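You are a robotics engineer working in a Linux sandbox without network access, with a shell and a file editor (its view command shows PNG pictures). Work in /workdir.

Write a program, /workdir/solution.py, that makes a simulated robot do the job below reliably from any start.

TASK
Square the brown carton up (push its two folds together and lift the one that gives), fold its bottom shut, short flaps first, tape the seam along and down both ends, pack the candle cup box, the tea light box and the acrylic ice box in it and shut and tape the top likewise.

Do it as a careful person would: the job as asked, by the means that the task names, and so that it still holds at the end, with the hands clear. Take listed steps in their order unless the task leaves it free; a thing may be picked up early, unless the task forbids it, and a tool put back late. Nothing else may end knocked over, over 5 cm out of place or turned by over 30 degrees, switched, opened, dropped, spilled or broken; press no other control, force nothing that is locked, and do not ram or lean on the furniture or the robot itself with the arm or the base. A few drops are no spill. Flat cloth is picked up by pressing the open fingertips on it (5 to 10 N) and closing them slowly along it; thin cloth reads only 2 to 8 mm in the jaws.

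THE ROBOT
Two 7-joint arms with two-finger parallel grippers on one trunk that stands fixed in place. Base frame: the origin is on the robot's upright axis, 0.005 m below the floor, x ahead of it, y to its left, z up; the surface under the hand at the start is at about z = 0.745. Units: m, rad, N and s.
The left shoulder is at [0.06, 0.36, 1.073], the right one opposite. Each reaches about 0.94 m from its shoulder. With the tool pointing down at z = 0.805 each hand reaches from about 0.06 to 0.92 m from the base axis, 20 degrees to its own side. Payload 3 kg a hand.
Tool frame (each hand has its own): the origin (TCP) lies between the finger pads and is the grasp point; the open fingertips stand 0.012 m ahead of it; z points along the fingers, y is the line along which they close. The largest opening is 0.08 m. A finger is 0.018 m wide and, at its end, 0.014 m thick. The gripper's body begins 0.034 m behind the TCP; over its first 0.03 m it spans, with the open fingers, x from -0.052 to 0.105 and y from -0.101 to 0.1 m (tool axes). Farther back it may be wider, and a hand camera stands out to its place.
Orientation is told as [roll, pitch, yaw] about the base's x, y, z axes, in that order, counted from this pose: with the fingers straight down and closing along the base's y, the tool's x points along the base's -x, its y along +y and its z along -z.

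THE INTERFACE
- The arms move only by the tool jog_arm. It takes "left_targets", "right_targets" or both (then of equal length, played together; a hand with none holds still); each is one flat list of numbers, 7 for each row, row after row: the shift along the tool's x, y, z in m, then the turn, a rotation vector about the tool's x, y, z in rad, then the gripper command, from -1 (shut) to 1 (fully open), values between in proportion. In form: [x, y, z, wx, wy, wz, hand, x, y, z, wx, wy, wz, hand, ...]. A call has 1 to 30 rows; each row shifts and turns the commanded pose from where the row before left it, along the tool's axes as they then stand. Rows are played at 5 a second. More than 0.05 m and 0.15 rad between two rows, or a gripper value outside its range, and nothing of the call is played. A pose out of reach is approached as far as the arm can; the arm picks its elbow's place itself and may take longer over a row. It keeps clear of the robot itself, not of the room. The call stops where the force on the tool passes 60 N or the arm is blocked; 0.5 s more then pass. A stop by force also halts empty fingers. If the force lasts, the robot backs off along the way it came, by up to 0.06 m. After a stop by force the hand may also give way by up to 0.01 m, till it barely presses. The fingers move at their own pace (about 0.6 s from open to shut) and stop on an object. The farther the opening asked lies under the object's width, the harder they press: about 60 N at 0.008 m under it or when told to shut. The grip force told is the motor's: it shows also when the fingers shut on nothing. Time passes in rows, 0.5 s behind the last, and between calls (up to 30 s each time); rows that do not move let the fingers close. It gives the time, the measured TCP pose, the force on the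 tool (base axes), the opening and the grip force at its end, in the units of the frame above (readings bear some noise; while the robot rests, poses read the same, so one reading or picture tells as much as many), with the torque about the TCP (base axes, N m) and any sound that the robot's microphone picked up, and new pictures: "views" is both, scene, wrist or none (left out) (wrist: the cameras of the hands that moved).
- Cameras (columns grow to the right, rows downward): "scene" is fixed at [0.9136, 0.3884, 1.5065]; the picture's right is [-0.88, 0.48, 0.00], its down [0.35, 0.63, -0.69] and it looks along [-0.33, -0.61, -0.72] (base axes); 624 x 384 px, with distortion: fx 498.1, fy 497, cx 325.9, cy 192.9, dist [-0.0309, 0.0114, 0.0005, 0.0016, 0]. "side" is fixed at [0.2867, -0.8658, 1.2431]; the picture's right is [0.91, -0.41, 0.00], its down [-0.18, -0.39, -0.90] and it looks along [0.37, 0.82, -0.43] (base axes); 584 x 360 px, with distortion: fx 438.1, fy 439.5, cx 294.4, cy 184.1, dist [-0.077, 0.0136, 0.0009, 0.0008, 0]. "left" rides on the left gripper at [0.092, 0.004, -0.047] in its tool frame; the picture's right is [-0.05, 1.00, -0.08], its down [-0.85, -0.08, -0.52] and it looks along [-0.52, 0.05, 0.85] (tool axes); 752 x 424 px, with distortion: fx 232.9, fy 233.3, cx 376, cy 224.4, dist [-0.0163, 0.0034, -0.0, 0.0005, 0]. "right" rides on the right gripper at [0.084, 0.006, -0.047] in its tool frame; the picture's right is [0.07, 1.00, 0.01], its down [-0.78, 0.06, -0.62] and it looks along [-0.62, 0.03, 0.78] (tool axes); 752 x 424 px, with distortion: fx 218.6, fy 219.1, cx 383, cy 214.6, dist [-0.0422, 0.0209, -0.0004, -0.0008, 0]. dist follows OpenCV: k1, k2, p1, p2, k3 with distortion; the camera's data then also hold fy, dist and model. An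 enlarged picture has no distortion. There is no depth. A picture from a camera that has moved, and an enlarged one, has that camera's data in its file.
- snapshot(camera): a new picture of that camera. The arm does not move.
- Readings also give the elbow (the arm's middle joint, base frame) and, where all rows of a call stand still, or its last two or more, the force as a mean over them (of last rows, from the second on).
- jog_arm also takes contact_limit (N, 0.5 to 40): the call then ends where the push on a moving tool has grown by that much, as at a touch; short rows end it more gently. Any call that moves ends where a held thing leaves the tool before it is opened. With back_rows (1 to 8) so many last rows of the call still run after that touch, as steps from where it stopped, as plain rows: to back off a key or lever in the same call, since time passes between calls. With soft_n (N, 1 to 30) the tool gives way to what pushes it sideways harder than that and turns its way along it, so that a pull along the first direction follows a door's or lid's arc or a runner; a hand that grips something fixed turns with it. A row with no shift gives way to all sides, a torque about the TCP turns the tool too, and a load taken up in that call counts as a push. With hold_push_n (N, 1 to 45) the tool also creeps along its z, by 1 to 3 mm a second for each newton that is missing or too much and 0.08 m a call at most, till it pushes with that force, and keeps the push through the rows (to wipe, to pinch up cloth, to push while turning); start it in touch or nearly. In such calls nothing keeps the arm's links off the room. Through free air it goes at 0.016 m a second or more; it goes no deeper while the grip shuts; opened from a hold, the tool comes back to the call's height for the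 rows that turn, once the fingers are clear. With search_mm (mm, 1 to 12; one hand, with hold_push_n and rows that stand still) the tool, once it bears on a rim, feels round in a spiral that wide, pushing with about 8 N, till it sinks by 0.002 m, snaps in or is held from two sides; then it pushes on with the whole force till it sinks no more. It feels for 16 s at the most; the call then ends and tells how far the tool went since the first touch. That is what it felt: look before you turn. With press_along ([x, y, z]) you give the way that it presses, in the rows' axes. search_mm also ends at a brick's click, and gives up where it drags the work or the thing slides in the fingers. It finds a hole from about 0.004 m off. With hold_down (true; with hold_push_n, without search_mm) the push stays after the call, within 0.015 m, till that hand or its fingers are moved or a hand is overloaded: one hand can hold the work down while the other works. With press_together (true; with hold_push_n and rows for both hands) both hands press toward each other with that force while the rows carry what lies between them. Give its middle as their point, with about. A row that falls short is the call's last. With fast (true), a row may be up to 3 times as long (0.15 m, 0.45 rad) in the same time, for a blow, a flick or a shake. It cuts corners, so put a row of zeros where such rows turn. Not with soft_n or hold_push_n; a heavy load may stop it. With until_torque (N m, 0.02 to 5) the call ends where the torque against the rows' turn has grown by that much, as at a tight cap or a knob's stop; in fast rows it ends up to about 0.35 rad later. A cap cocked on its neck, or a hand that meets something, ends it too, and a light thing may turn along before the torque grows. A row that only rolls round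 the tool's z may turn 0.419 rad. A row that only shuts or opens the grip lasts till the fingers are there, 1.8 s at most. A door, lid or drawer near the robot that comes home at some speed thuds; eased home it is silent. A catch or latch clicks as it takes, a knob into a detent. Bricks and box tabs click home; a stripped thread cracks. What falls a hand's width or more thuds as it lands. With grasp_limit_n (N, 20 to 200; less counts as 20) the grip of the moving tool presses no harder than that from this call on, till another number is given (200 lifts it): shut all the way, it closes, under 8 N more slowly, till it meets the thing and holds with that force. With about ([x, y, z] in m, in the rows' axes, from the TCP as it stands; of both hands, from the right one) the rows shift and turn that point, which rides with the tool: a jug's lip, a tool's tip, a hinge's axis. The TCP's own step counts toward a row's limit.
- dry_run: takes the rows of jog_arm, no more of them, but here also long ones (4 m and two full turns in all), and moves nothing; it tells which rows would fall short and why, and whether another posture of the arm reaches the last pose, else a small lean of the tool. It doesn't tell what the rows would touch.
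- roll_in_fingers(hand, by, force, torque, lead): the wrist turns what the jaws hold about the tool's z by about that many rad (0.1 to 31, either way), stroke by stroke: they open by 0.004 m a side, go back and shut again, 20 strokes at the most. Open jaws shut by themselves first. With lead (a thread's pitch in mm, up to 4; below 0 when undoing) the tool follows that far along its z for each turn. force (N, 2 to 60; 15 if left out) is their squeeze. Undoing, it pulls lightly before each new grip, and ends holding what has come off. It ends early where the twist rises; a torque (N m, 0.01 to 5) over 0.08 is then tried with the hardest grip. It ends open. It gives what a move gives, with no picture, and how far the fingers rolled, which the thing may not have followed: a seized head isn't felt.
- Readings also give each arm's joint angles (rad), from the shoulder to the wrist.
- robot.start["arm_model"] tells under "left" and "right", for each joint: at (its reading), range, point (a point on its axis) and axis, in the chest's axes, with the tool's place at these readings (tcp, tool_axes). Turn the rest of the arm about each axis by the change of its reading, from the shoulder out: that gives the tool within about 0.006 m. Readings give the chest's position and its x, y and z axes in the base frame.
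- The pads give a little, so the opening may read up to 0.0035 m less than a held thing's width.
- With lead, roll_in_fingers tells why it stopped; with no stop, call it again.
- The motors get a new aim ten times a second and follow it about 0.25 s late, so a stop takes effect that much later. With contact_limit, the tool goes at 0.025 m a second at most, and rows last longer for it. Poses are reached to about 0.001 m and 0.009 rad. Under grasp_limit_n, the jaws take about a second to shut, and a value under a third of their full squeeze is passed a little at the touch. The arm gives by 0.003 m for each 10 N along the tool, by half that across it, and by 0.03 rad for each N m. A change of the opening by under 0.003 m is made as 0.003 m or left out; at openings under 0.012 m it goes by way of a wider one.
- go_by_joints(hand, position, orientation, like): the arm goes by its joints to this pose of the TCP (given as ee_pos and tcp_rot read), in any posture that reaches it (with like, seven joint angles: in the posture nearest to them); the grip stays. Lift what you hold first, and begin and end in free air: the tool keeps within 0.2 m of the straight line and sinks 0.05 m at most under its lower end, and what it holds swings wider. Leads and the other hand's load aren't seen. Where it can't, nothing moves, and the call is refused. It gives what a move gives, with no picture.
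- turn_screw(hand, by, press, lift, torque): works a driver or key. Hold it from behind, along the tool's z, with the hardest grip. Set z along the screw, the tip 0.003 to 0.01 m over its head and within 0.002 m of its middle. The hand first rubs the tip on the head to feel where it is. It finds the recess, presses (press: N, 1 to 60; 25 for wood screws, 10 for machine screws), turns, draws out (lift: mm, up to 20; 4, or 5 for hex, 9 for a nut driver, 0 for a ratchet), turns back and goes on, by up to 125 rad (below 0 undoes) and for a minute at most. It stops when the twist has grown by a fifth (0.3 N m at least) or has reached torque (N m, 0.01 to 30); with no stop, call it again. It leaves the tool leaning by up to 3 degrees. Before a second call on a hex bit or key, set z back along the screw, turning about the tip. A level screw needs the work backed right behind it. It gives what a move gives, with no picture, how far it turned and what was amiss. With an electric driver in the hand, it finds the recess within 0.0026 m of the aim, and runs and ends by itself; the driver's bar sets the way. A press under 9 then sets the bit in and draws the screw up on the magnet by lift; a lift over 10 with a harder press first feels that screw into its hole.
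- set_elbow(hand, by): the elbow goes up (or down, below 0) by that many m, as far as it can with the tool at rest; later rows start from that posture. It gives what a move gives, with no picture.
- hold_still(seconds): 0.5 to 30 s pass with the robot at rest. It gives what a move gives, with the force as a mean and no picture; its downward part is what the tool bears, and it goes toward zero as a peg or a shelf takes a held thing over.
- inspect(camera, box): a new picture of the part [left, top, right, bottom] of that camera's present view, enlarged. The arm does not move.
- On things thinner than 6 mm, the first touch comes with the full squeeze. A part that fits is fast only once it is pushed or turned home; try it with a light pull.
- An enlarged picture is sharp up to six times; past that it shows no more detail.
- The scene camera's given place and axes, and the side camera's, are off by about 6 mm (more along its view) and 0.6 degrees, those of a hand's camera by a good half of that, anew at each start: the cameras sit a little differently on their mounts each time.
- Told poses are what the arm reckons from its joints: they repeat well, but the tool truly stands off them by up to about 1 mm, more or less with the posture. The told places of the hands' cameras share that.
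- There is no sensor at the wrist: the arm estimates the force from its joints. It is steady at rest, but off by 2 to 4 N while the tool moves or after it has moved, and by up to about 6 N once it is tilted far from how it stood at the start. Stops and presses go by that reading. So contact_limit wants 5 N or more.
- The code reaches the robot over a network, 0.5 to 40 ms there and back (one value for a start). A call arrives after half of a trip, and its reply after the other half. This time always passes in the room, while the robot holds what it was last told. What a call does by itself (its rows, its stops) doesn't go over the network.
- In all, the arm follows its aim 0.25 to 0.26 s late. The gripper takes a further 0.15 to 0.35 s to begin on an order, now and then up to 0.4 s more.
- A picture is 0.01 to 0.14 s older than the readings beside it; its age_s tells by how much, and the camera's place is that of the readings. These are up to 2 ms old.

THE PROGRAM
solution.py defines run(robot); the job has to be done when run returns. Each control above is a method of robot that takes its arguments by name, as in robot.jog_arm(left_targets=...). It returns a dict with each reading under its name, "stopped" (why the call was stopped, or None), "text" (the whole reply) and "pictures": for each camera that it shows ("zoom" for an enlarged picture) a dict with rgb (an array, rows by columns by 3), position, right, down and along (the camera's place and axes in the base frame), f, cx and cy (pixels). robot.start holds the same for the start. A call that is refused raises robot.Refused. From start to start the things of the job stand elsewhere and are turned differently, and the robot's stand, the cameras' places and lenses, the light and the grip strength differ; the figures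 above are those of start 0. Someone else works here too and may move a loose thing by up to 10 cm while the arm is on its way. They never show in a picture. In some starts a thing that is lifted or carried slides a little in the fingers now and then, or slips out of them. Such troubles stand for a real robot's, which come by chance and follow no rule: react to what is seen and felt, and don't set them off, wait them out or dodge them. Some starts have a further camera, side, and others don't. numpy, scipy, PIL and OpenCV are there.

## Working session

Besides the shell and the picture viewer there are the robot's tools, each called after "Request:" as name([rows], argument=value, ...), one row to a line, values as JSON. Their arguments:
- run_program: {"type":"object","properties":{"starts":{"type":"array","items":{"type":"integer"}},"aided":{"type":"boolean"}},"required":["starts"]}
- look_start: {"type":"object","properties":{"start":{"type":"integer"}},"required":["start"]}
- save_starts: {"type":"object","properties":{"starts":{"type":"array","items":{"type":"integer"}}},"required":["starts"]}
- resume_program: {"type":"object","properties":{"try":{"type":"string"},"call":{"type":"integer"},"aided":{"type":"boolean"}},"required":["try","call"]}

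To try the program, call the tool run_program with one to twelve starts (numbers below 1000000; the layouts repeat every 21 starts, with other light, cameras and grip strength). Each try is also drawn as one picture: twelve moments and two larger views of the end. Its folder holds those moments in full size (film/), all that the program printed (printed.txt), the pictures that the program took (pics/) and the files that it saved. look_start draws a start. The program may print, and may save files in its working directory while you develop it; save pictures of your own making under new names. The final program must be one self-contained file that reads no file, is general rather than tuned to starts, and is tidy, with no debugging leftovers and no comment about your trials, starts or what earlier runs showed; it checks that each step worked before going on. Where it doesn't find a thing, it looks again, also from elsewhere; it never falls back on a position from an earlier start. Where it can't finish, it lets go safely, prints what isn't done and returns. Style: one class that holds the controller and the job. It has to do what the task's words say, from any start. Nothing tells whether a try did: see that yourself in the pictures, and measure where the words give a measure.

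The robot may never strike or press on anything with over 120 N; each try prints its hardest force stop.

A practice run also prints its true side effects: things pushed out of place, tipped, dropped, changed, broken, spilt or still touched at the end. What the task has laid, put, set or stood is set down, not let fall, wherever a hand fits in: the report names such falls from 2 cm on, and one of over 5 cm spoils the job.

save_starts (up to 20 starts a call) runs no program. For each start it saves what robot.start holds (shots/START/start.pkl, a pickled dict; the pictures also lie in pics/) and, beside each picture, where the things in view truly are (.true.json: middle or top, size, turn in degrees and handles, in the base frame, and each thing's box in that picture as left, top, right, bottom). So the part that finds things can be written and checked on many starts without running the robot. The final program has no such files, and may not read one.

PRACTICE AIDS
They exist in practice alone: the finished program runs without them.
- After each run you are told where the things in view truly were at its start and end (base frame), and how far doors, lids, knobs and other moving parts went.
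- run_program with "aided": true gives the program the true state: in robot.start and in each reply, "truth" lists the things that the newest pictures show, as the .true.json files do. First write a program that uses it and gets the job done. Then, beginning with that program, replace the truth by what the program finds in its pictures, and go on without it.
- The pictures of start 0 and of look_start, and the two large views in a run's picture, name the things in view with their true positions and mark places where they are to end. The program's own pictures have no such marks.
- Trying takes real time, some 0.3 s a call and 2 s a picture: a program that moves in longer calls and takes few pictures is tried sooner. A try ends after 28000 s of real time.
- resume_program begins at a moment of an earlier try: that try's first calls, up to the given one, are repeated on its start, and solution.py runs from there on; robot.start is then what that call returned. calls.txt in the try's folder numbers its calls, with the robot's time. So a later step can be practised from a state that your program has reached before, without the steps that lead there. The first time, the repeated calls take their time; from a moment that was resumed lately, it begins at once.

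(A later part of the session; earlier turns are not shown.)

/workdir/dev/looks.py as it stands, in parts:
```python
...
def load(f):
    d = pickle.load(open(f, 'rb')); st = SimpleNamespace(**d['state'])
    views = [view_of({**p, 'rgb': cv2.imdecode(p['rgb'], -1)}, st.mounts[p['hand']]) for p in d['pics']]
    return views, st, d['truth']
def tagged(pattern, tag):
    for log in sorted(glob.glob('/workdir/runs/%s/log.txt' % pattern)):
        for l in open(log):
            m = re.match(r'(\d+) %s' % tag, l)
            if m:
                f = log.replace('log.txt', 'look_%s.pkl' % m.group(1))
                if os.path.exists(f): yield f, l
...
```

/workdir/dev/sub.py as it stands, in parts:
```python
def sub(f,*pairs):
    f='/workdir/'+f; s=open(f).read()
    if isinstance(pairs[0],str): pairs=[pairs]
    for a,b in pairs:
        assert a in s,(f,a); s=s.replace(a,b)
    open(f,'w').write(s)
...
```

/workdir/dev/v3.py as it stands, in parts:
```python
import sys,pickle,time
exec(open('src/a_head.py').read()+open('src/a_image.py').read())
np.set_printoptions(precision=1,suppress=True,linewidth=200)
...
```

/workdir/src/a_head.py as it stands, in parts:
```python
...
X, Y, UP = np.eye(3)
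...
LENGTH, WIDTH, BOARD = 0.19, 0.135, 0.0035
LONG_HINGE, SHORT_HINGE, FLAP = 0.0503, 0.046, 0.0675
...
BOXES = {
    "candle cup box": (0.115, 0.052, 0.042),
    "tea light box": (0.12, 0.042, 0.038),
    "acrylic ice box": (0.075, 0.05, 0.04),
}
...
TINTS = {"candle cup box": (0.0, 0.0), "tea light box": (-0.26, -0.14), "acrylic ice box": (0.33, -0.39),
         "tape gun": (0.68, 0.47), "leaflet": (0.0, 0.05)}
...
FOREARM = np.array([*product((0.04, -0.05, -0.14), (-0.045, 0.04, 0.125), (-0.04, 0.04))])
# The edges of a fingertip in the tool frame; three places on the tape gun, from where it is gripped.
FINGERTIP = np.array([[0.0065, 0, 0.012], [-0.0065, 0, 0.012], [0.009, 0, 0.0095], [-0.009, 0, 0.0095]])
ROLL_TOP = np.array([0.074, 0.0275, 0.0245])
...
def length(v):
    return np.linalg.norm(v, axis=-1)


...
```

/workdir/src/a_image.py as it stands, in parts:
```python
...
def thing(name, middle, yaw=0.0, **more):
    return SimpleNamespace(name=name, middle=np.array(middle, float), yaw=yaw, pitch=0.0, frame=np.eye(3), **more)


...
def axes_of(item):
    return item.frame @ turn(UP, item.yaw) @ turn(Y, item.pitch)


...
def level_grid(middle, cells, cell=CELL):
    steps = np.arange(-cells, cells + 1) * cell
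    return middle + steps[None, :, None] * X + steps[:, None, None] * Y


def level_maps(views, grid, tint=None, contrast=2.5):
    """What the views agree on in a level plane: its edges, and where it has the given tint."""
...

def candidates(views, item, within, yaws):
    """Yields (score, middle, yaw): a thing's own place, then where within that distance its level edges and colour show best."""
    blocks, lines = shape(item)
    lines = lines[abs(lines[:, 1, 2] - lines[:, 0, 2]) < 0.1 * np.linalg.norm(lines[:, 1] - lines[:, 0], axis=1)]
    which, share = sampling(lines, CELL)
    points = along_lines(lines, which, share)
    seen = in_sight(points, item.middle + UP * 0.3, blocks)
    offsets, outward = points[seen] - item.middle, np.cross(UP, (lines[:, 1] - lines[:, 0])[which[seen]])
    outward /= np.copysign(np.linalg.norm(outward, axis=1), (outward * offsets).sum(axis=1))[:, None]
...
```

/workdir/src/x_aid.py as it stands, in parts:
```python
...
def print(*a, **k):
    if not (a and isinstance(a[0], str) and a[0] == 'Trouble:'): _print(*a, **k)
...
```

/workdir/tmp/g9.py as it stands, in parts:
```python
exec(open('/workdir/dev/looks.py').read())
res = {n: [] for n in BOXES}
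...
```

```bash
cd /workdir && sed -n 118,146p src/a_image.py; cat src/x_aid.py dev/retry.py dev/smoke.py dev/sub.py dev/looks.py; cat dev/sum.sh dev/lg.sh
```

```text
    return lines[which, 0] + (lines[which, 1] - lines[which, 0]) * share[:, None]


def in_sight(points, eye, blocks):
    seen = np.ones(len(points), bool)
    for middle, *halves in blocks:
        inverse = np.linalg.inv(halves * (1 - 0.0003 / np.linalg.norm(halves, axis=1))[:, None])
        start, way = (points - middle) @ inverse, (eye - points) @ inverse + 1e-9
        low, high = (-1 - start) / way, (1 - start) / way
        seen &= np.minimum(low, high).max(axis=1).clip(0) >= np.maximum(low, high).min(axis=1)
    return seen


# ---------------------------------------------------------------------- pictures

def view_of(picture, mount):
    """A picture made ready for measuring. `mount.error` corrects the place and the axes of its camera."""
    lab = cv2.GaussianBlur(cv2.cvtColor(np.float32(picture["rgb"]) / 255, cv2.COLOR_RGB2Lab), (0, 0), 0.7)
    colour = lab * np.float32([1, 1.5, 1.5])
    edges = edge_field(colour)
    return SimpleNamespace(picture=picture, mount=mount, colour=colour, edges=np.float32(np.dstack([edges.real, edges.imag])),
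                           tint=lab[..., 1:] / (lab[..., :1] + 16))


def project(view, points):
    """The pixels at which points show; far outside the picture for those behind the camera."""
    picture, error = view.picture, view.mount.error
    axes = np.column_stack([picture["right"], picture["down"], picture["along"]])
    local = (points - picture["position"] - axes @ error[:3]) @ (axes @ Rotation.from_rotvec(error[3:]).as_matrix())
import pickle, os, sys, traceback, zlib, base64
np.set_printoptions(precision=4, suppress=True, linewidth=200)


class Counter:
    def __init__(s, robot, base):
        s.robot, s.n, s.start, s.Refused, s.truth = robot, base, robot.start, robot.Refused, {}
        s.take(robot.start)
    def take(s, o):
        t = o.get('truth') or []
        t = {x['name']: x for x in (t.get('things', []) if isinstance(t, dict) else t)}
        if o.get('pictures') or 'last' not in s.__dict__: s.last = t; s.truth.update(t)
        return o
    def __getattr__(s, k):
        def call(**kw):
            o = s.take(getattr(s.robot, k)(**kw))
            s.n += 1
            if k == 'jog_arm':
                odd = [l[:160] for l in o['text'].split('\n') if not l.startswith(('time', 'left_', 'right_', 'chest', 'left joints allow', 'right joints allow', 'stops so far'))]
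                odd = [l[:28] if 'as much as was asked' in l else l for l in odd if 'icture' not in l]
                if odd: say('  [%d]' % s.n, odd, *[np.round(o[h + '_joint angles'], 1) for h in HANDS if 'reach' in o['text'] and h + ' hand out' in o['text']])
            return o
        return call


def panel_centres(th, fl):
    w = np.array([np.cos(th), 0, np.sin(th)]); S, T, N = np.eye(3); m = np.array([np.sin(th), 0, -np.cos(th)])
    o = N * 0.00175; W = {'front': (o, N, 0.0503), 'back': (o + w * WIDTH, -N, 0.0503), 'left': (o - S * LENGTH / 2 + w * WIDTH / 2, m, 0.046), 'right': (o + S * LENGTH / 2 + w * WIDTH / 2, -m, 0.046)}
    out = {}
    for k, (c, i, h) in W.items():
        out['brown carton' if k == 'front' else 'brown carton %s wall' % k] = c - i * 0.00175
        for e, sg in (('top', 1), ('bottom', -1)):
            n = 'brown carton %s %s flap' % (k, e); a = np.radians(fl.get(n, 0))
            out[n] = c + T * sg * (h + 0.0342 * np.cos(a)) + i * (0.0342 * np.sin(a) - 0.00175)
    return out


class Aided(CartonJob):
    snaps = True
    def true_state(s, cams=('scene', 'side')):
        r = s.robot
        if cams: r.truth = {k: v for k, v in r.truth.items() if 'carton' not in k}
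        for c in cams:
            try: r.snapshot(camera=c)
            except r.Refused: pass
        t = r.truth if cams else r.last; fl = {k: v['now'] for k, v in t.items() if 'flap' in k}
        th = [t[k]['now'] for k in ('brown carton left wall', 'brown carton right wall') if k in t] + [180 - t[k]['now'] for k in ('brown carton back wall',) if k in t]
        th = np.radians((th + [88.88])[0]); M = panel_centres(th, fl); K = [k for k in M if k in t]
        if len(K) < 3: return None
        A = np.array([M[k] for k in K]); B = np.array([t[k]['centre'] for k in K])
        R = Rotation.align_vectors(B - B.mean(0), A - A.mean(0))[0].as_matrix(); o = B.mean(0) - R @ A.mean(0)
        mid = o + R @ (np.array([np.cos(th), 0, np.sin(th)]) * WIDTH / 2 + [0, 0, 0.00175])
        return SimpleNamespace(middle=mid, R=R, origin=o + R[:, 2] * 0.00175, angle=np.degrees(th), flaps=fl, yaw=bearing(R[:, 0]))
    def told(s, c):
        return '' if c is None else 'th %.1f %s mid %s yaw %.1f T %s' % (c.angle, ' '.join('%s%s=%.0f' % (k.split()[2][0], k.split()[3][0], v) for k, v in sorted(c.flaps.items(), key=lambda a: a[0].split()[3] + a[0]) if abs(v) > 2), np.round(c.middle, 3), c.yaw, np.round(c.R[:, 1], 2))
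    def off(s, i):
        if i.name == 'carton':
            c = s.true_state(())
            if c is None: return 'at %s %.1f ang %.1f' % (np.round(i.middle, 3), i.yaw, i.angle)
            return 'off %s yaw %.1f ang %.1f' % (np.round((i.middle - (c.origin if i.lying else c.middle)) * 1000), wrap(i.yaw - c.yaw, 180), i.angle)
        t = s.robot.last.get('red tape gun' if i.name == 'tape gun' else i.name)
        if not t: return 'at %s %.1f' % (np.round(i.middle, 3), i.yaw)
        m = np.array(t['centre']) - (i.name == 'tape gun') * (heading(t['yaw']) * 0.037 + heading(t['yaw'] + 90) * 0.0168)
        return 'off %s yaw %.1f' % (np.round((i.middle - m) * 1000), wrap(bearing(axes_of(i)[:, 0]) - t['yaw'], 180))
    def log(s, tag, *a):
        if tag == 'approach': txt = '%s %s | there %s | gain %.2f support %.2f' % (a[0].name, s.off(a[0]), s.off(a[1]), a[3], a[4])
        elif tag == 'found': txt = '%s %s support %.2f' % (a[0].name, s.off(a[0]), a[1])
        elif tag == 'load': txt = '%s %s pitch %.1f shift %s support %.2f gap %.4f %.0f N' % (a[0].name, s.off(a[0]), a[0].pitch, np.round(1000 * (s.pose(s.load.hand)[1].T @ (a[0].middle - s.pose(s.load.hand)[0]) - s.load.offset), 1), a[1], s.gap(s.load.hand), s.reading[s.load.hand + '_finger_force'])
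        elif tag == 'carton': txt = '%s folds %s || %s' % (s.off(s.carton), np.round(s.carton.folds), s.told(s.true_state(())))
        elif tag == 'work': txt = '%s %s %s' % (s.work.place, s.work.yaws, np.round(a, 2))
        elif tag == 'roll': txt = '%s %s R%s L%s' % (np.round(s.roller, 4), s.roller_place(), s.force('right'), s.force('left'))
        else: txt = '%s L%s R%s | %s' % (' '.join(str(np.round(x, 4)) for x in a), s.force('left'), s.force('right'), s.told(s.true_state()) if s.snaps else '')
        say('%d %s: %s' % (s.robot.n, tag, txt))
    def look(s, hands=HANDS):
        views = CartonJob.look(s, hands)
        pics = [{**v.picture, 'hand': h, 'rgb': cv2.imencode('.png', v.picture['rgb'])[1]} for v, h in zip(views, hands)]
        if s.work: pickle.dump(dict(pics=pics, truth=s.robot.last, state=s.state()), open('look_%d.pkl' % s.robot.n, 'wb'))
        return views
    def state(s):
        return {k: v for k, v in s.__dict__.items() if k not in ('robot', 'reading', 'skip', 'until')}
    done, skip, until = 0, 0, 99
    def insist(s, step, *a):
        if s.skip: s.skip -= 1; return
        if s.done >= s.until: raise RuntimeError('until')
        CartonJob.insist(s, step, *a); s.done += 1
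        pickle.dump(s.state(), open('state_%d.pkl' % s.robot.n, 'wb'))
        say('== %d step %d %s t=%.0f' % (s.robot.n, s.done, step.__name__, s.reading['time']))
    def recover(s):
        say('TROUBLE ' + ' < '.join('%s:%d' % (f.name, f.lineno) for f in traceback.extract_tb(sys.exc_info()[2])[:0:-1]), sys.exc_info()[1])
        if not s.robot.retry: raise RuntimeError('no retry')
        CartonJob.recover(s)


def say(*a):
    with open('log.txt', 'a') as f: print(*a, file=f)


def begin(robot, retry=False):
    j = Aided(Counter(robot, BASE)); j.robot.retry = retry; j.snaps = bool(robot.start.get('truth')) or BASE > 0
    if STATE: j.__dict__.update(pickle.loads(zlib.decompress(base64.b64decode(STATE)))); j.skip = j.done
    return j
def zoom(s, cam, P, rad):
    pic = s.robot.snapshot(camera=cam)['pictures'][cam]; d = P - pic['position']; z = d @ pic['along']
    u, v, r = pic['cx'] + pic['f'] * (d @ pic['right']) / z, pic['cy'] + pic['f'] * (d @ pic['down']) / z, rad / z * pic['f']
    H, W = pic['rgb'].shape[:2]
    s.robot.inspect(camera=cam, box=[int(max(0, u - r * W / H)), int(max(0, v - r)), int(min(W, u + r * W / H)), int(min(H, v + r))])
_print = print
def print(*a, **k):
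    if not (a and isinstance(a[0], str) and a[0] == 'Trouble:'): _print(*a, **k)
def guarded(job):
    try: job.run()
    except Exception as e: say('CRASH', traceback.format_exc()); print('CRASH', repr(e))

def run(robot):
    guarded(begin(robot, True))
"""Runs solution.py against a kinematic stub (no physics, vision stubbed, checks off) to catch plain coding errors."""
import os, sys, pickle, glob
os.chdir('/workdir'); G = {'__name__': '__main__'}
S = pickle.load(open('data/scenes.pkl', 'rb'))[int((sys.argv + [4])[1])]; start = pickle.load(open(glob.glob('shots/*/start.pkl')[0], 'rb'))
exec(compile(open('solution.py').read(), 'solution.py', 'exec'))
os.makedirs('tmp/smoke', exist_ok=True); os.chdir('tmp/smoke'); os.system('rm -f *')
class Stub:
    class Refused(Exception): pass
    def __init__(s): s.start = {k: v for k, v in start.items() if k != 'truth'}; s.o = dict(s.start, stopped=None, text='snap'); s.n = 0
    def jog_arm(s, **k):
        s.o = o = dict(s.o); s.n += 1
        for h in HANDS:
            rows = np.reshape(k.get(h + '_targets', []), (-1, 7)); assert len(rows) <= 30
            p, R = np.array(o[h + '_ee_pos']), Rotation.from_euler('xyz', o[h + '_tcp_rot']).as_matrix() @ DOWN
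            for r in rows:
                assert length(r[:3]) <= 0.05 and length(r[3:6]) <= 0.15 and abs(r[6]) <= 1, r
                p, R = p + R @ r[:3], R @ Rotation.from_rotvec(r[3:6]).as_matrix()
            o[h + '_ee_pos'], o[h + '_tcp_rot'] = p, Rotation.from_matrix(R @ DOWN).as_euler('xyz')
        return o
    def __getattr__(s, k): return lambda **kw: s.o
def require(c, t): pass
_locate = locate
def locate(views, item, *a, **k):
    if item.name == 'leaflet': vars(item).update(vars(S[1][5]))
    return 0.9
def fit(*a, **k): return 0.9
def line_support(*a): return 0.1
def table_edges(*a): return list(S[2])
def seen_fold(v, c, i): return c.folds[i]
def make_out(s, views):
    s.table = S[0]; s.boxes = [laid(b, s.table)[0] for b in S[1][:3]]; s.carton, s.gun = S[1][3:5]; return []
CartonJob.make_out = make_out; _tt = CartonJob.touch_table
CartonJob.touch_table = lambda s, t: (_tt(s, t), S[0])[1]
CartonJob.feel = lambda s, place, normal: (s.roll(place), 0.0)[1]
CartonJob.look = lambda s, hands=HANDS: (s.settle(hands), [])[1]
r = Stub(); run(r); print(r.n, 'calls'); os.system('grep -A30 "CRASH\\|TROUBLE" log.txt 2>/dev/null | tail -12 | cut -c1-200')
def sub(f,*pairs):
    f='/workdir/'+f; s=open(f).read()
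    if isinstance(pairs[0],str): pairs=[pairs]
    for a,b in pairs:
        assert a in s,(f,a); s=s.replace(a,b)
    open(f,'w').write(s)
def cut(f,a,b,new):
    f='/workdir/'+f; s=open(f).read(); i=s.index(a); k=s.index(b,i) if b else len(s)
    open(f,'w').write(s[:i]+new+s[k:])
import glob, pickle, sys, re
src = ''.join(open(f).read() for f in sorted(glob.glob('/workdir/src/[a-x]_*.py')))
exec(compile(src, 'all', 'exec'))
def load(f):
    d = pickle.load(open(f, 'rb')); st = SimpleNamespace(**d['state'])
    views = [view_of({**p, 'rgb': cv2.imdecode(p['rgb'], -1)}, st.mounts[p['hand']]) for p in d['pics']]
    return views, st, d['truth']
def tagged(pattern, tag):
    for log in sorted(glob.glob('/workdir/runs/%s/log.txt' % pattern)):
        for l in open(log):
            m = re.match(r'(\d+) %s' % tag, l)
            if m:
                f = log.replace('log.txt', 'look_%s.pkl' % m.group(1))
                if os.path.exists(f): yield f, l
def true_folds(c, truth):
    out = np.full(4, np.nan)
    for k, v in truth.items():
        if 'flap' in k and v['centre'][2] > c.middle[2]:
            w = k.split()[2]; wall = truth.get('brown carton' if w == 'front' else 'brown carton %s wall' % w) or v
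            d = np.array(wall['centre']) - c.middle
            a, b = np.linalg.solve(np.array([heading(c.yaw), heading(c.yaw + c.angle)])[:, :2].T, d[:2])
            out[(1 if b > 0 else 3) if w in ('front', 'back') else (0 if a > 0 else 2)] = v['now']
    return out
#!/bin/bash
# usage: sum.sh run
for d in /workdir/runs/$1_start*; do echo "# $(basename $d) $(grep '^==' $d/log.txt | tail -1) | $(tail -1 $d/printed.txt | cut -c1-90)"; awk '/^==/{s=$4+1} /trouble:/{n=$1} /^TROUBLE/{print "  step " s " call " n ": " substr($0,9,230)}' $d/log.txt | sed 's/require:[0-9]* < //; s/:[0-9][0-9][0-9]*//g'; done
#!/bin/bash
# usage: lg.sh run_startN from to [width]
awk -v a=$2 -v b=$3 '{n=$1; if(n=="==")n=$2; gsub(/[][]/,"",n)} n+0>=a && n+0<=b' /workdir/runs/$1/log.txt | sed 's/; the commanded pose.*//; s/, approached as far as the arm can//; s/ (1 is at the shoulder)//g; s/  */ /g; s/ T \[.*//' | cut -c1-${4:-220}
```

```bash
cd /workdir; ls runs/082_start9 | grep -v "look_\|state_"; head -5 runs/082_start9/calls.txt | cut -c1-200; dev/sum.sh 082; ls data dev
```

```text
calls.txt
film
film.png
log.txt
pics
printed.txt
solution.py
1 1.6 s jog_arm
2 2.7 s jog_arm
3 5.3 s jog_arm
4 7.2 s jog_arm
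5 10.2 s jog_arm
# 082_start19 == 488 step 30 home t=1236 | The carton is packed, shut and taped.
# 082_start29 == 586 step 30 home t=1457 | The carton is packed, shut and taped.
  step 12 call 205: follow < move < shift < take < tape stopped in row 4 (right hand): the held thing left the tool; the commanded pose is now the measured one
  step 12 call 220: follow < move < shift < take < tape stopped in row 4 (right hand): the held thing left the tool; the commanded pose is now the measured one
  step 17 call 352: follow < move < shift < take < pack stopped in row 4 (left hand): the held thing left the tool; the commanded pose is now the measured one
# 082_start32 == 506 step 30 home t=1309 | The carton is packed, shut and taped.
  step 2 call 56: follow < travel < set_down < clear_away < make_room < make_room_to_open stopped in row 12 (left hand): the held thing left the tool; the commanded pose is now the measured one
# 082_start37 == 498 step 30 home t=1280 | The carton is packed, shut and taped.
  step 2 call 53: approach < take < clear_away < make_room < make_room_to_open the acrylic ice box has been moved
# 082_start41 == 547 step 30 home t=1356 | The carton is packed, shut and taped.
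  step 21 call 382: follow < travel < approach < pack stopped in row 4 (right hand): the held thing left the tool; the commanded pose is now the measured one
# 082_start6 == 518 step 30 home t=1285 | The carton is packed, shut and taped.
# 082_start7 == 394 step 20 find_carton t=1009 | Stopped (the acrylic ice box is not to be seen). Not done: packing the acrylic ice box, an
  step 2 call 40: follow < travel < set_down < clear_away < make_room < make_room_to_open stopped in row 11 (right hand): the held thing left the tool; the commanded pose is now the measured one
  step 8 call 155: shut_on_flaps < trap_short_flaps a flap is not in the fingers
  step 21 call 399: slide < clear_away < pack the acrylic ice box cannot be got at
  step 21 call 412: find < clear_away < pack the acrylic ice box is not to be seen
  step 21 call 424: find < clear_away < pack the acrylic ice box is not to be seen
# 082_start9 == 520 step 30 home t=1302 | The carton is packed, shut and taped.
  step 17 call 313: follow < travel < approach < take < pack a pose was out of reach
data:
s0.pkl
s1.pkl
s10.pkl
s11.pkl
s12.pkl
s13.pkl
s14.pkl
s15.pkl
s16.pkl
s17.pkl
s18.pkl
s19.pkl
s2.pkl
s20.pkl
s3.pkl
s4.pkl
s5.pkl
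s6.pkl
s7.pkl
s8.pkl
s9.pkl
scenes.pkl

dev:
e1.py
e10.py
e11.py
e12.py
e13.py
e14.py
e15.py
e16.py
e17.py
e18.py
e19.py
e2.py
e20.py
e3.py
e4.py
e5.py
e6.py
e7.py
e8.py
e9.py
ends.py
full.py
g1.py
ikt.py
jumps.py
kin.py
lay.py
lg.sh
lib.py
looks.py
mk.sh
ov.py
p1.py
p2.py
p3.py
retry.py
scan.py
scan2.py
scan3.py
smoke.py
sub.py
sum.sh
sv.py
t.py
t1.py
t2.py
t3.py
t4.py
t5.py
t6.py
t_a.py
t_drag.py
v1.py
v2.py
v3.py
v4.py
v5.py
v6.py
vb.py
vf.py
vf2.py
vt.py
```

```bash
cd /workdir && cat > tmp/e.py <<'EOF'
import sys; sys.path.insert(0,'/workdir/dev')
from sub import *
sub('src/a_image.py', '''def candidates(views''', '''def tinted(views, box):
    """The share of a box's top that shows its colour."""
    grid = box.middle + (level_grid(UP, 20, 0.045) * box.size / 2) @ axes_of(box).T
    return np.mean(level_maps(views, grid, TINTS[box.name])[1] > 0.15)


def candidates(views''')
sub('src/a_head.py', '''# The edges of a fingertip in the tool frame; three places on the tape gun, from where it is gripped.
''', '''# The camera and the edges of a fingertip in the tool frame; three places on the tape gun, from where it is gripped.
CAMERA = np.array([0.088, 0.0, -0.047])
''')
EOF
python3 tmp/e.py
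cat > tmp/v.py <<'EOF'
exec(open('/workdir/dev/looks.py').read())
import collections
res = collections.defaultdict(list)
for f, l in list(tagged('08[0-2]_start*', 'found')) + list(tagged('07[7-9]_start*', 'found')):
    name = next((n for n in BOXES if n in l), None)
    if not name: continue
    views, st, truth = load(f)
    if name not in truth: print('no truth', f, l.strip()[:80]); continue
    for n in BOXES:
        if n not in truth: continue
        t = truth[n]
        b = thing(name, t['centre'], t['yaw'], size=BOXES[name])
        res[name, n].append((round(float(tinted(views, b)), 2), f[14:]))
for k, v in res.items():
    v.sort(); print(k, len(v), v[:3] if k[0] == k[1] else v[-2:])
EOF
OMP_NUM_THREADS=1 python3 tmp/v.py
```

```text
('candle cup box', 'candle cup box') 29 [(1.0, '078_start15/look_14.pkl'), (1.0, '078_start15/look_178.pkl'), (1.0, '078_start15/look_312.pkl')]
('candle cup box', 'tea light box') 29 [(0.28, '082_start32/look_316.pkl'), (0.31, '082_start41/look_198.pkl')]
('candle cup box', 'acrylic ice box') 29 [(0.12, '082_start29/look_362.pkl'), (0.15, '078_start4/look_14.pkl')]
('tea light box', 'candle cup box') 29 [(0.2, '082_start7/look_206.pkl'), (0.26, '082_start29/look_31.pkl')]
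('tea light box', 'tea light box') 29 [(0.95, '078_start9/look_176.pkl'), (1.0, '078_start15/look_31.pkl'), (1.0, '078_start15/look_335.pkl')]
('tea light box', 'acrylic ice box') 29 [(0.0, '082_start9/look_344.pkl'), (0.02, '082_start37/look_32.pkl')]
('acrylic ice box', 'candle cup box') 28 [(0.0, '082_start9/look_366.pkl'), (0.0, '082_start9/look_47.pkl')]
('acrylic ice box', 'tea light box') 28 [(0.0, '082_start9/look_366.pkl'), (0.0, '082_start9/look_47.pkl')]
('acrylic ice box', 'acrylic ice box') 28 [(0.0, '078_start15/look_370.pkl'), (0.0, '082_start7/look_397.pkl'), (0.0, '082_start7/look_408.pkl')]
```

```bash
cd /workdir && cat > tmp/v.py <<'EOF'
exec(open('/workdir/dev/looks.py').read())
import collections
def tt(views, box):
    grid = box.middle + (level_grid(UP, 20, 0.045) * box.size / 2) @ axes_of(box).T
    p = level_maps(views, grid, TINTS[box.name])[1]
    return [round(float(np.mean(p > t)), 2) for t in (0.15, 0.2, 0.3, 0.4)]
res = collections.defaultdict(list)
for f, l in list(tagged('08[0-2]_start*', 'found')) + list(tagged('07[0-9]_start*', 'found')):
    name = next((n for n in BOXES if n in l), None)
    if not name: continue
    views, st, truth = load(f)
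    if name not in truth: continue
    for n in BOXES:
        if n not in truth: continue
        t = truth[n]
        b = thing(name, t['centre'], t['yaw'], size=BOXES[name])
        res[name, n].append((tt(views, b), f[14:]))
for k, v in res.items():
    a = np.sort([x[0] for x in v], axis=0); print(k, len(v), a[:8].T.tolist() if k[0] == k[1] else a[-1])
res = collections.defaultdict(list)
for f, l in list(tagged('08[0-2]_start*', 'carton')) + list(tagged('07[5-9]_start*', 'carton')):
    d = pickle.load(open(f, 'rb')); c = d['state']['carton']
    if not c.lower_fold or max(c.folds) > -20: continue
    views, st, truth = load(f)
    left = [b.name for b in st.boxes]
    for i, n in enumerate(BOXES):
        if n in left or len(left) == 2 - i:
            res[n, n not in left].append(tt(views, thing(n, c.middle, c.yaw, size=(LENGTH, WIDTH, 2 * SHORT_HINGE))))
for k, v in res.items():
    a = np.sort(v, axis=0); print(k, len(v), a[:3].T.tolist() if k[1] else a[-1])
EOF
OMP_NUM_THREADS=1 python3 tmp/v.py
```

```text
('candle cup box', 'candle cup box') 81 [[0.98, 0.98, 1.0, 1.0, 1.0, 1.0, 1.0, 1.0], [0.96, 0.96, 0.98, 0.98, 0.99, 0.99, 0.99, 0.99], [0.78, 0.79, 0.92, 0.92, 0.92, 0.92, 0.94, 0.95], [0.09, 0.11, 0.52, 0.67, 0.67, 0.68, 0.76, 0.77]]
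('candle cup box', 'tea light box') 81 [0.38 0.35 0.27 0.19]
('candle cup box', 'acrylic ice box') 81 [0.21 0.18 0.13 0.08]
('tea light box', 'candle cup box') 76 [0.39 0.15 0.04 0.  ]
('tea light box', 'tea light box') 76 [[0.95, 0.98, 1.0, 1.0, 1.0, 1.0, 1.0, 1.0], [0.75, 0.95, 1.0, 1.0, 1.0, 1.0, 1.0, 1.0], [0.36, 0.83, 0.89, 0.94, 0.95, 0.96, 0.97, 0.98], [0.02, 0.34, 0.42, 0.55, 0.56, 0.63, 0.64, 0.64]]
('tea light box', 'acrylic ice box') 76 [0.02 0.01 0.01 0.01]
('acrylic ice box', 'candle cup box') 76 [0. 0. 0. 0.]
('acrylic ice box', 'tea light box') 76 [0. 0. 0. 0.]
('acrylic ice box', 'acrylic ice box') 76 [[0.0, 0.0, 0.0, 0.0, 0.0, 0.0, 0.0, 0.0], [0.0, 0.0, 0.0, 0.0, 0.0, 0.0, 0.0, 0.0], [0.0, 0.0, 0.0, 0.0, 0.0, 0.0, 0.0, 0.0], [0.0, 0.0, 0.0, 0.0, 0.0, 0.0, 0.0, 0.0]]
('candle cup box', False) 34 [0.44 0.37 0.26 0.04]
('tea light box', False) 44 [0.35 0.33 0.27 0.1 ]
('acrylic ice box', False) 59 [0.41 0.39 0.32 0.12]
('candle cup box', True) 10 [[0.31, 0.31, 0.32], [0.28, 0.29, 0.3], [0.18, 0.22, 0.23], [0.0, 0.0, 0.0]]
('tea light box', True) 15 [[0.26, 0.31, 0.31], [0.24, 0.27, 0.28], [0.12, 0.13, 0.14], [0.0, 0.0, 0.0]]
('acrylic ice box', True) 11 [[0.38, 0.39, 0.39], [0.35, 0.36, 0.37], [0.22, 0.25, 0.26], [0.09, 0.1, 0.1]]
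```

```bash
cd /workdir && cat > tmp/v.py <<'EOF'
exec(open('/workdir/dev/looks.py').read())
import collections
def tt(views, box):
    grid = box.middle + (level_grid(UP, 20, 0.045) * box.size / 2) @ axes_of(box).T
    p = level_maps(views, grid, TINTS[box.name])[1]
    return [round(float(np.mean(p > t)), 2) for t in (0.15, 0.2, 0.3, 0.4)]
name='acrylic ice box'
z=[]
for f, l in list(tagged('08[0-2]_start*', 'found')) + list(tagged('07[0-9]_start*', 'found')):
    if name not in l: continue
    views, st, truth = load(f)
    if name not in truth: continue
    t = truth[name]; r = tt(views, thing(name, t['centre'], t['yaw'], size=BOXES[name]))
    if r[1] < 0.9: print(f[14:], r, l.strip()[25:90])
res = collections.defaultdict(list)
for f, l in list(tagged('08[0-2]_start*', 'carton')) + list(tagged('07[0-9]_start*', 'carton')):
    d = pickle.load(open(f, 'rb')); c = d['state']['carton']
    if not c.lower_fold or max(c.folds) > -20: continue
    views, st, truth = load(f)
    ins = {n: n in truth and length((np.array(truth[n]['centre']) - c.middle)[:2]) < 0.07 for n in BOXES}
    for i, n in enumerate(BOXES):
        if not ins[n] or sum(ins.values()) == i + 1:
            res[n, bool(ins[n])].append(tt(views, thing(n, c.middle, c.yaw, size=(LENGTH, WIDTH, 2 * SHORT_HINGE))))
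for k, v in res.items():
    a = np.sort(v, axis=0); print(k, len(v), a[:3].T.tolist() if k[1] else a[-3:].T.tolist())
EOF
OMP_NUM_THREADS=1 python3 tmp/v.py
```

```text
082_start19/look_324.pkl [0.91, 0.86, 0.74, 0.57] x off [-0.  1. -0.] yaw -1.6 support 0.74
082_start19/look_338.pkl [0.92, 0.87, 0.75, 0.6] x off [-0.  1. -0.] yaw -0.6 support 0.88
082_start32/look_48.pkl [0.98, 0.86, 0.71, 0.56]  off [-1. -1. -0.] yaw -0.3 support 0.87
082_start7/look_397.pkl [0.0, 0.0, 0.0, 0.0] x off [-192. -112.    6.] yaw 78.4 support 0.71
082_start7/look_408.pkl [0.0, 0.0, 0.0, 0.0] x off [-150. -114.    6.] yaw 79.1 support 0.47
082_start7/look_410.pkl [0.0, 0.0, 0.0, 0.0] x off [-135.  -25.    1.] yaw 80.8 support 0.46
082_start7/look_420.pkl [0.0, 0.0, 0.0, 0.0] x off [-149. -114.    6.] yaw 79.0 support 0.48
082_start7/look_422.pkl [0.0, 0.0, 0.0, 0.0] x off [-135.  -25.    1.] yaw 81.2 support 0.46
082_start9/look_47.pkl [0.7, 0.64, 0.52, 0.38]  off [ 1. -0.  0.] yaw 0.3 support 0.88
082_start9/look_366.pkl [0.65, 0.59, 0.47, 0.36] x off [ 1. -0.  0.] yaw -0.2 support 0.94
070_start1/look_52.pkl [0.93, 0.89, 0.82, 0.72]  off [ 1. -1. -0.] yaw -1.2 support 0.91
070_start10/look_63.pkl [0.93, 0.89, 0.79, 0.68]  off [ 2. -0.  0.] yaw -0.3 support 0.89
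070_start4/look_52.pkl [0.92, 0.88, 0.8, 0.68]  off [-1.  0. -0.] yaw -0.4 support 0.88
074_start1/look_405.pkl [0.69, 0.65, 0.58, 0.47] x off [  6. -14.  -0.] yaw -74.5 support 0.32
074_start1/look_407.pkl [0.92, 0.88, 0.8, 0.69] x off [ 0. -1. -0.] yaw -1.1 support 0.92
074_start1/look_422.pkl [0.74, 0.69, 0.61, 0.52] x off [  8. -16.  -0.] yaw -85.0 support 0.31
074_start1/look_424.pkl [0.92, 0.88, 0.79, 0.69] x off [ 0. -0. -0.] yaw 0.7 support 0.94
074_start14/look_372.pkl [0.86, 0.83, 0.77, 0.7] x off [-0. -1. -0.] yaw 0.3 support 0.51
074_start5/look_34.pkl [0.92, 0.87, 0.76, 0.65]  off [0. 0. 1.] yaw 0.1 support 0.84
074_start9/look_175.pkl [0.69, 0.64, 0.51, 0.38] x off [ 2. -1. -0.] yaw 0.1 support 0.88
075_start10/look_48.pkl [0.93, 0.89, 0.8, 0.69]  off [ 1. -0.  0.] yaw -0.7 support 0.88
076_start15/look_196.pkl [0.0, 0.0, 0.0, 0.0] x off [ 43. 141.  -0.] yaw 39.3 support 0.30
076_start15/look_208.pkl [0.0, 0.0, 0.0, 0.0] x off [ 44. 141.  -0.] yaw 39.6 support 0.30
076_start15/look_220.pkl [0.0, 0.0, 0.0, 0.0] x off [ 45. 143.  -0.] yaw 37.5 support 0.28
078_start15/look_370.pkl [0.0, 0.0, 0.0, 0.0] x off [-115.   87.   -0.] yaw -47.3 support 0.37
078_start15/look_372.pkl [0.89, 0.87, 0.82, 0.75] x off [ 0. -0. -0.] yaw 0.5 support 0.67
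078_start4/look_59.pkl [0.92, 0.88, 0.8, 0.68]  off [-1.  0.  0.] yaw -0.4 support 0.87
078_start9/look_194.pkl [0.7, 0.62, 0.52, 0.39] x off [ 1. -0.  0.] yaw 0.3 support 0.88
('candle cup box', False) 26 [[0.0, 0.0, 0.0], [0.0, 0.0, 0.0], [0.0, 0.0, 0.0], [0.0, 0.0, 0.0]]
('tea light box', False) 51 [[0.0, 0.0, 0.02], [0.0, 0.0, 0.0], [0.0, 0.0, 0.0], [0.0, 0.0, 0.0]]
('acrylic ice box', False) 78 [[0.0, 0.0, 0.0], [0.0, 0.0, 0.0], [0.0, 0.0, 0.0], [0.0, 0.0, 0.0]]
('candle cup box', True) 25 [[0.3, 0.3, 0.3], [0.26, 0.26, 0.27], [0.0, 0.09, 0.11], [0.0, 0.0, 0.0]]
('tea light box', True) 28 [[0.23, 0.26, 0.26], [0.16, 0.23, 0.23], [0.01, 0.12, 0.13], [0.0, 0.0, 0.0]]
('acrylic ice box', True) 22 [[0.34, 0.35, 0.38], [0.31, 0.32, 0.33], [0.2, 0.21, 0.22], [0.06, 0.09, 0.09]]
```

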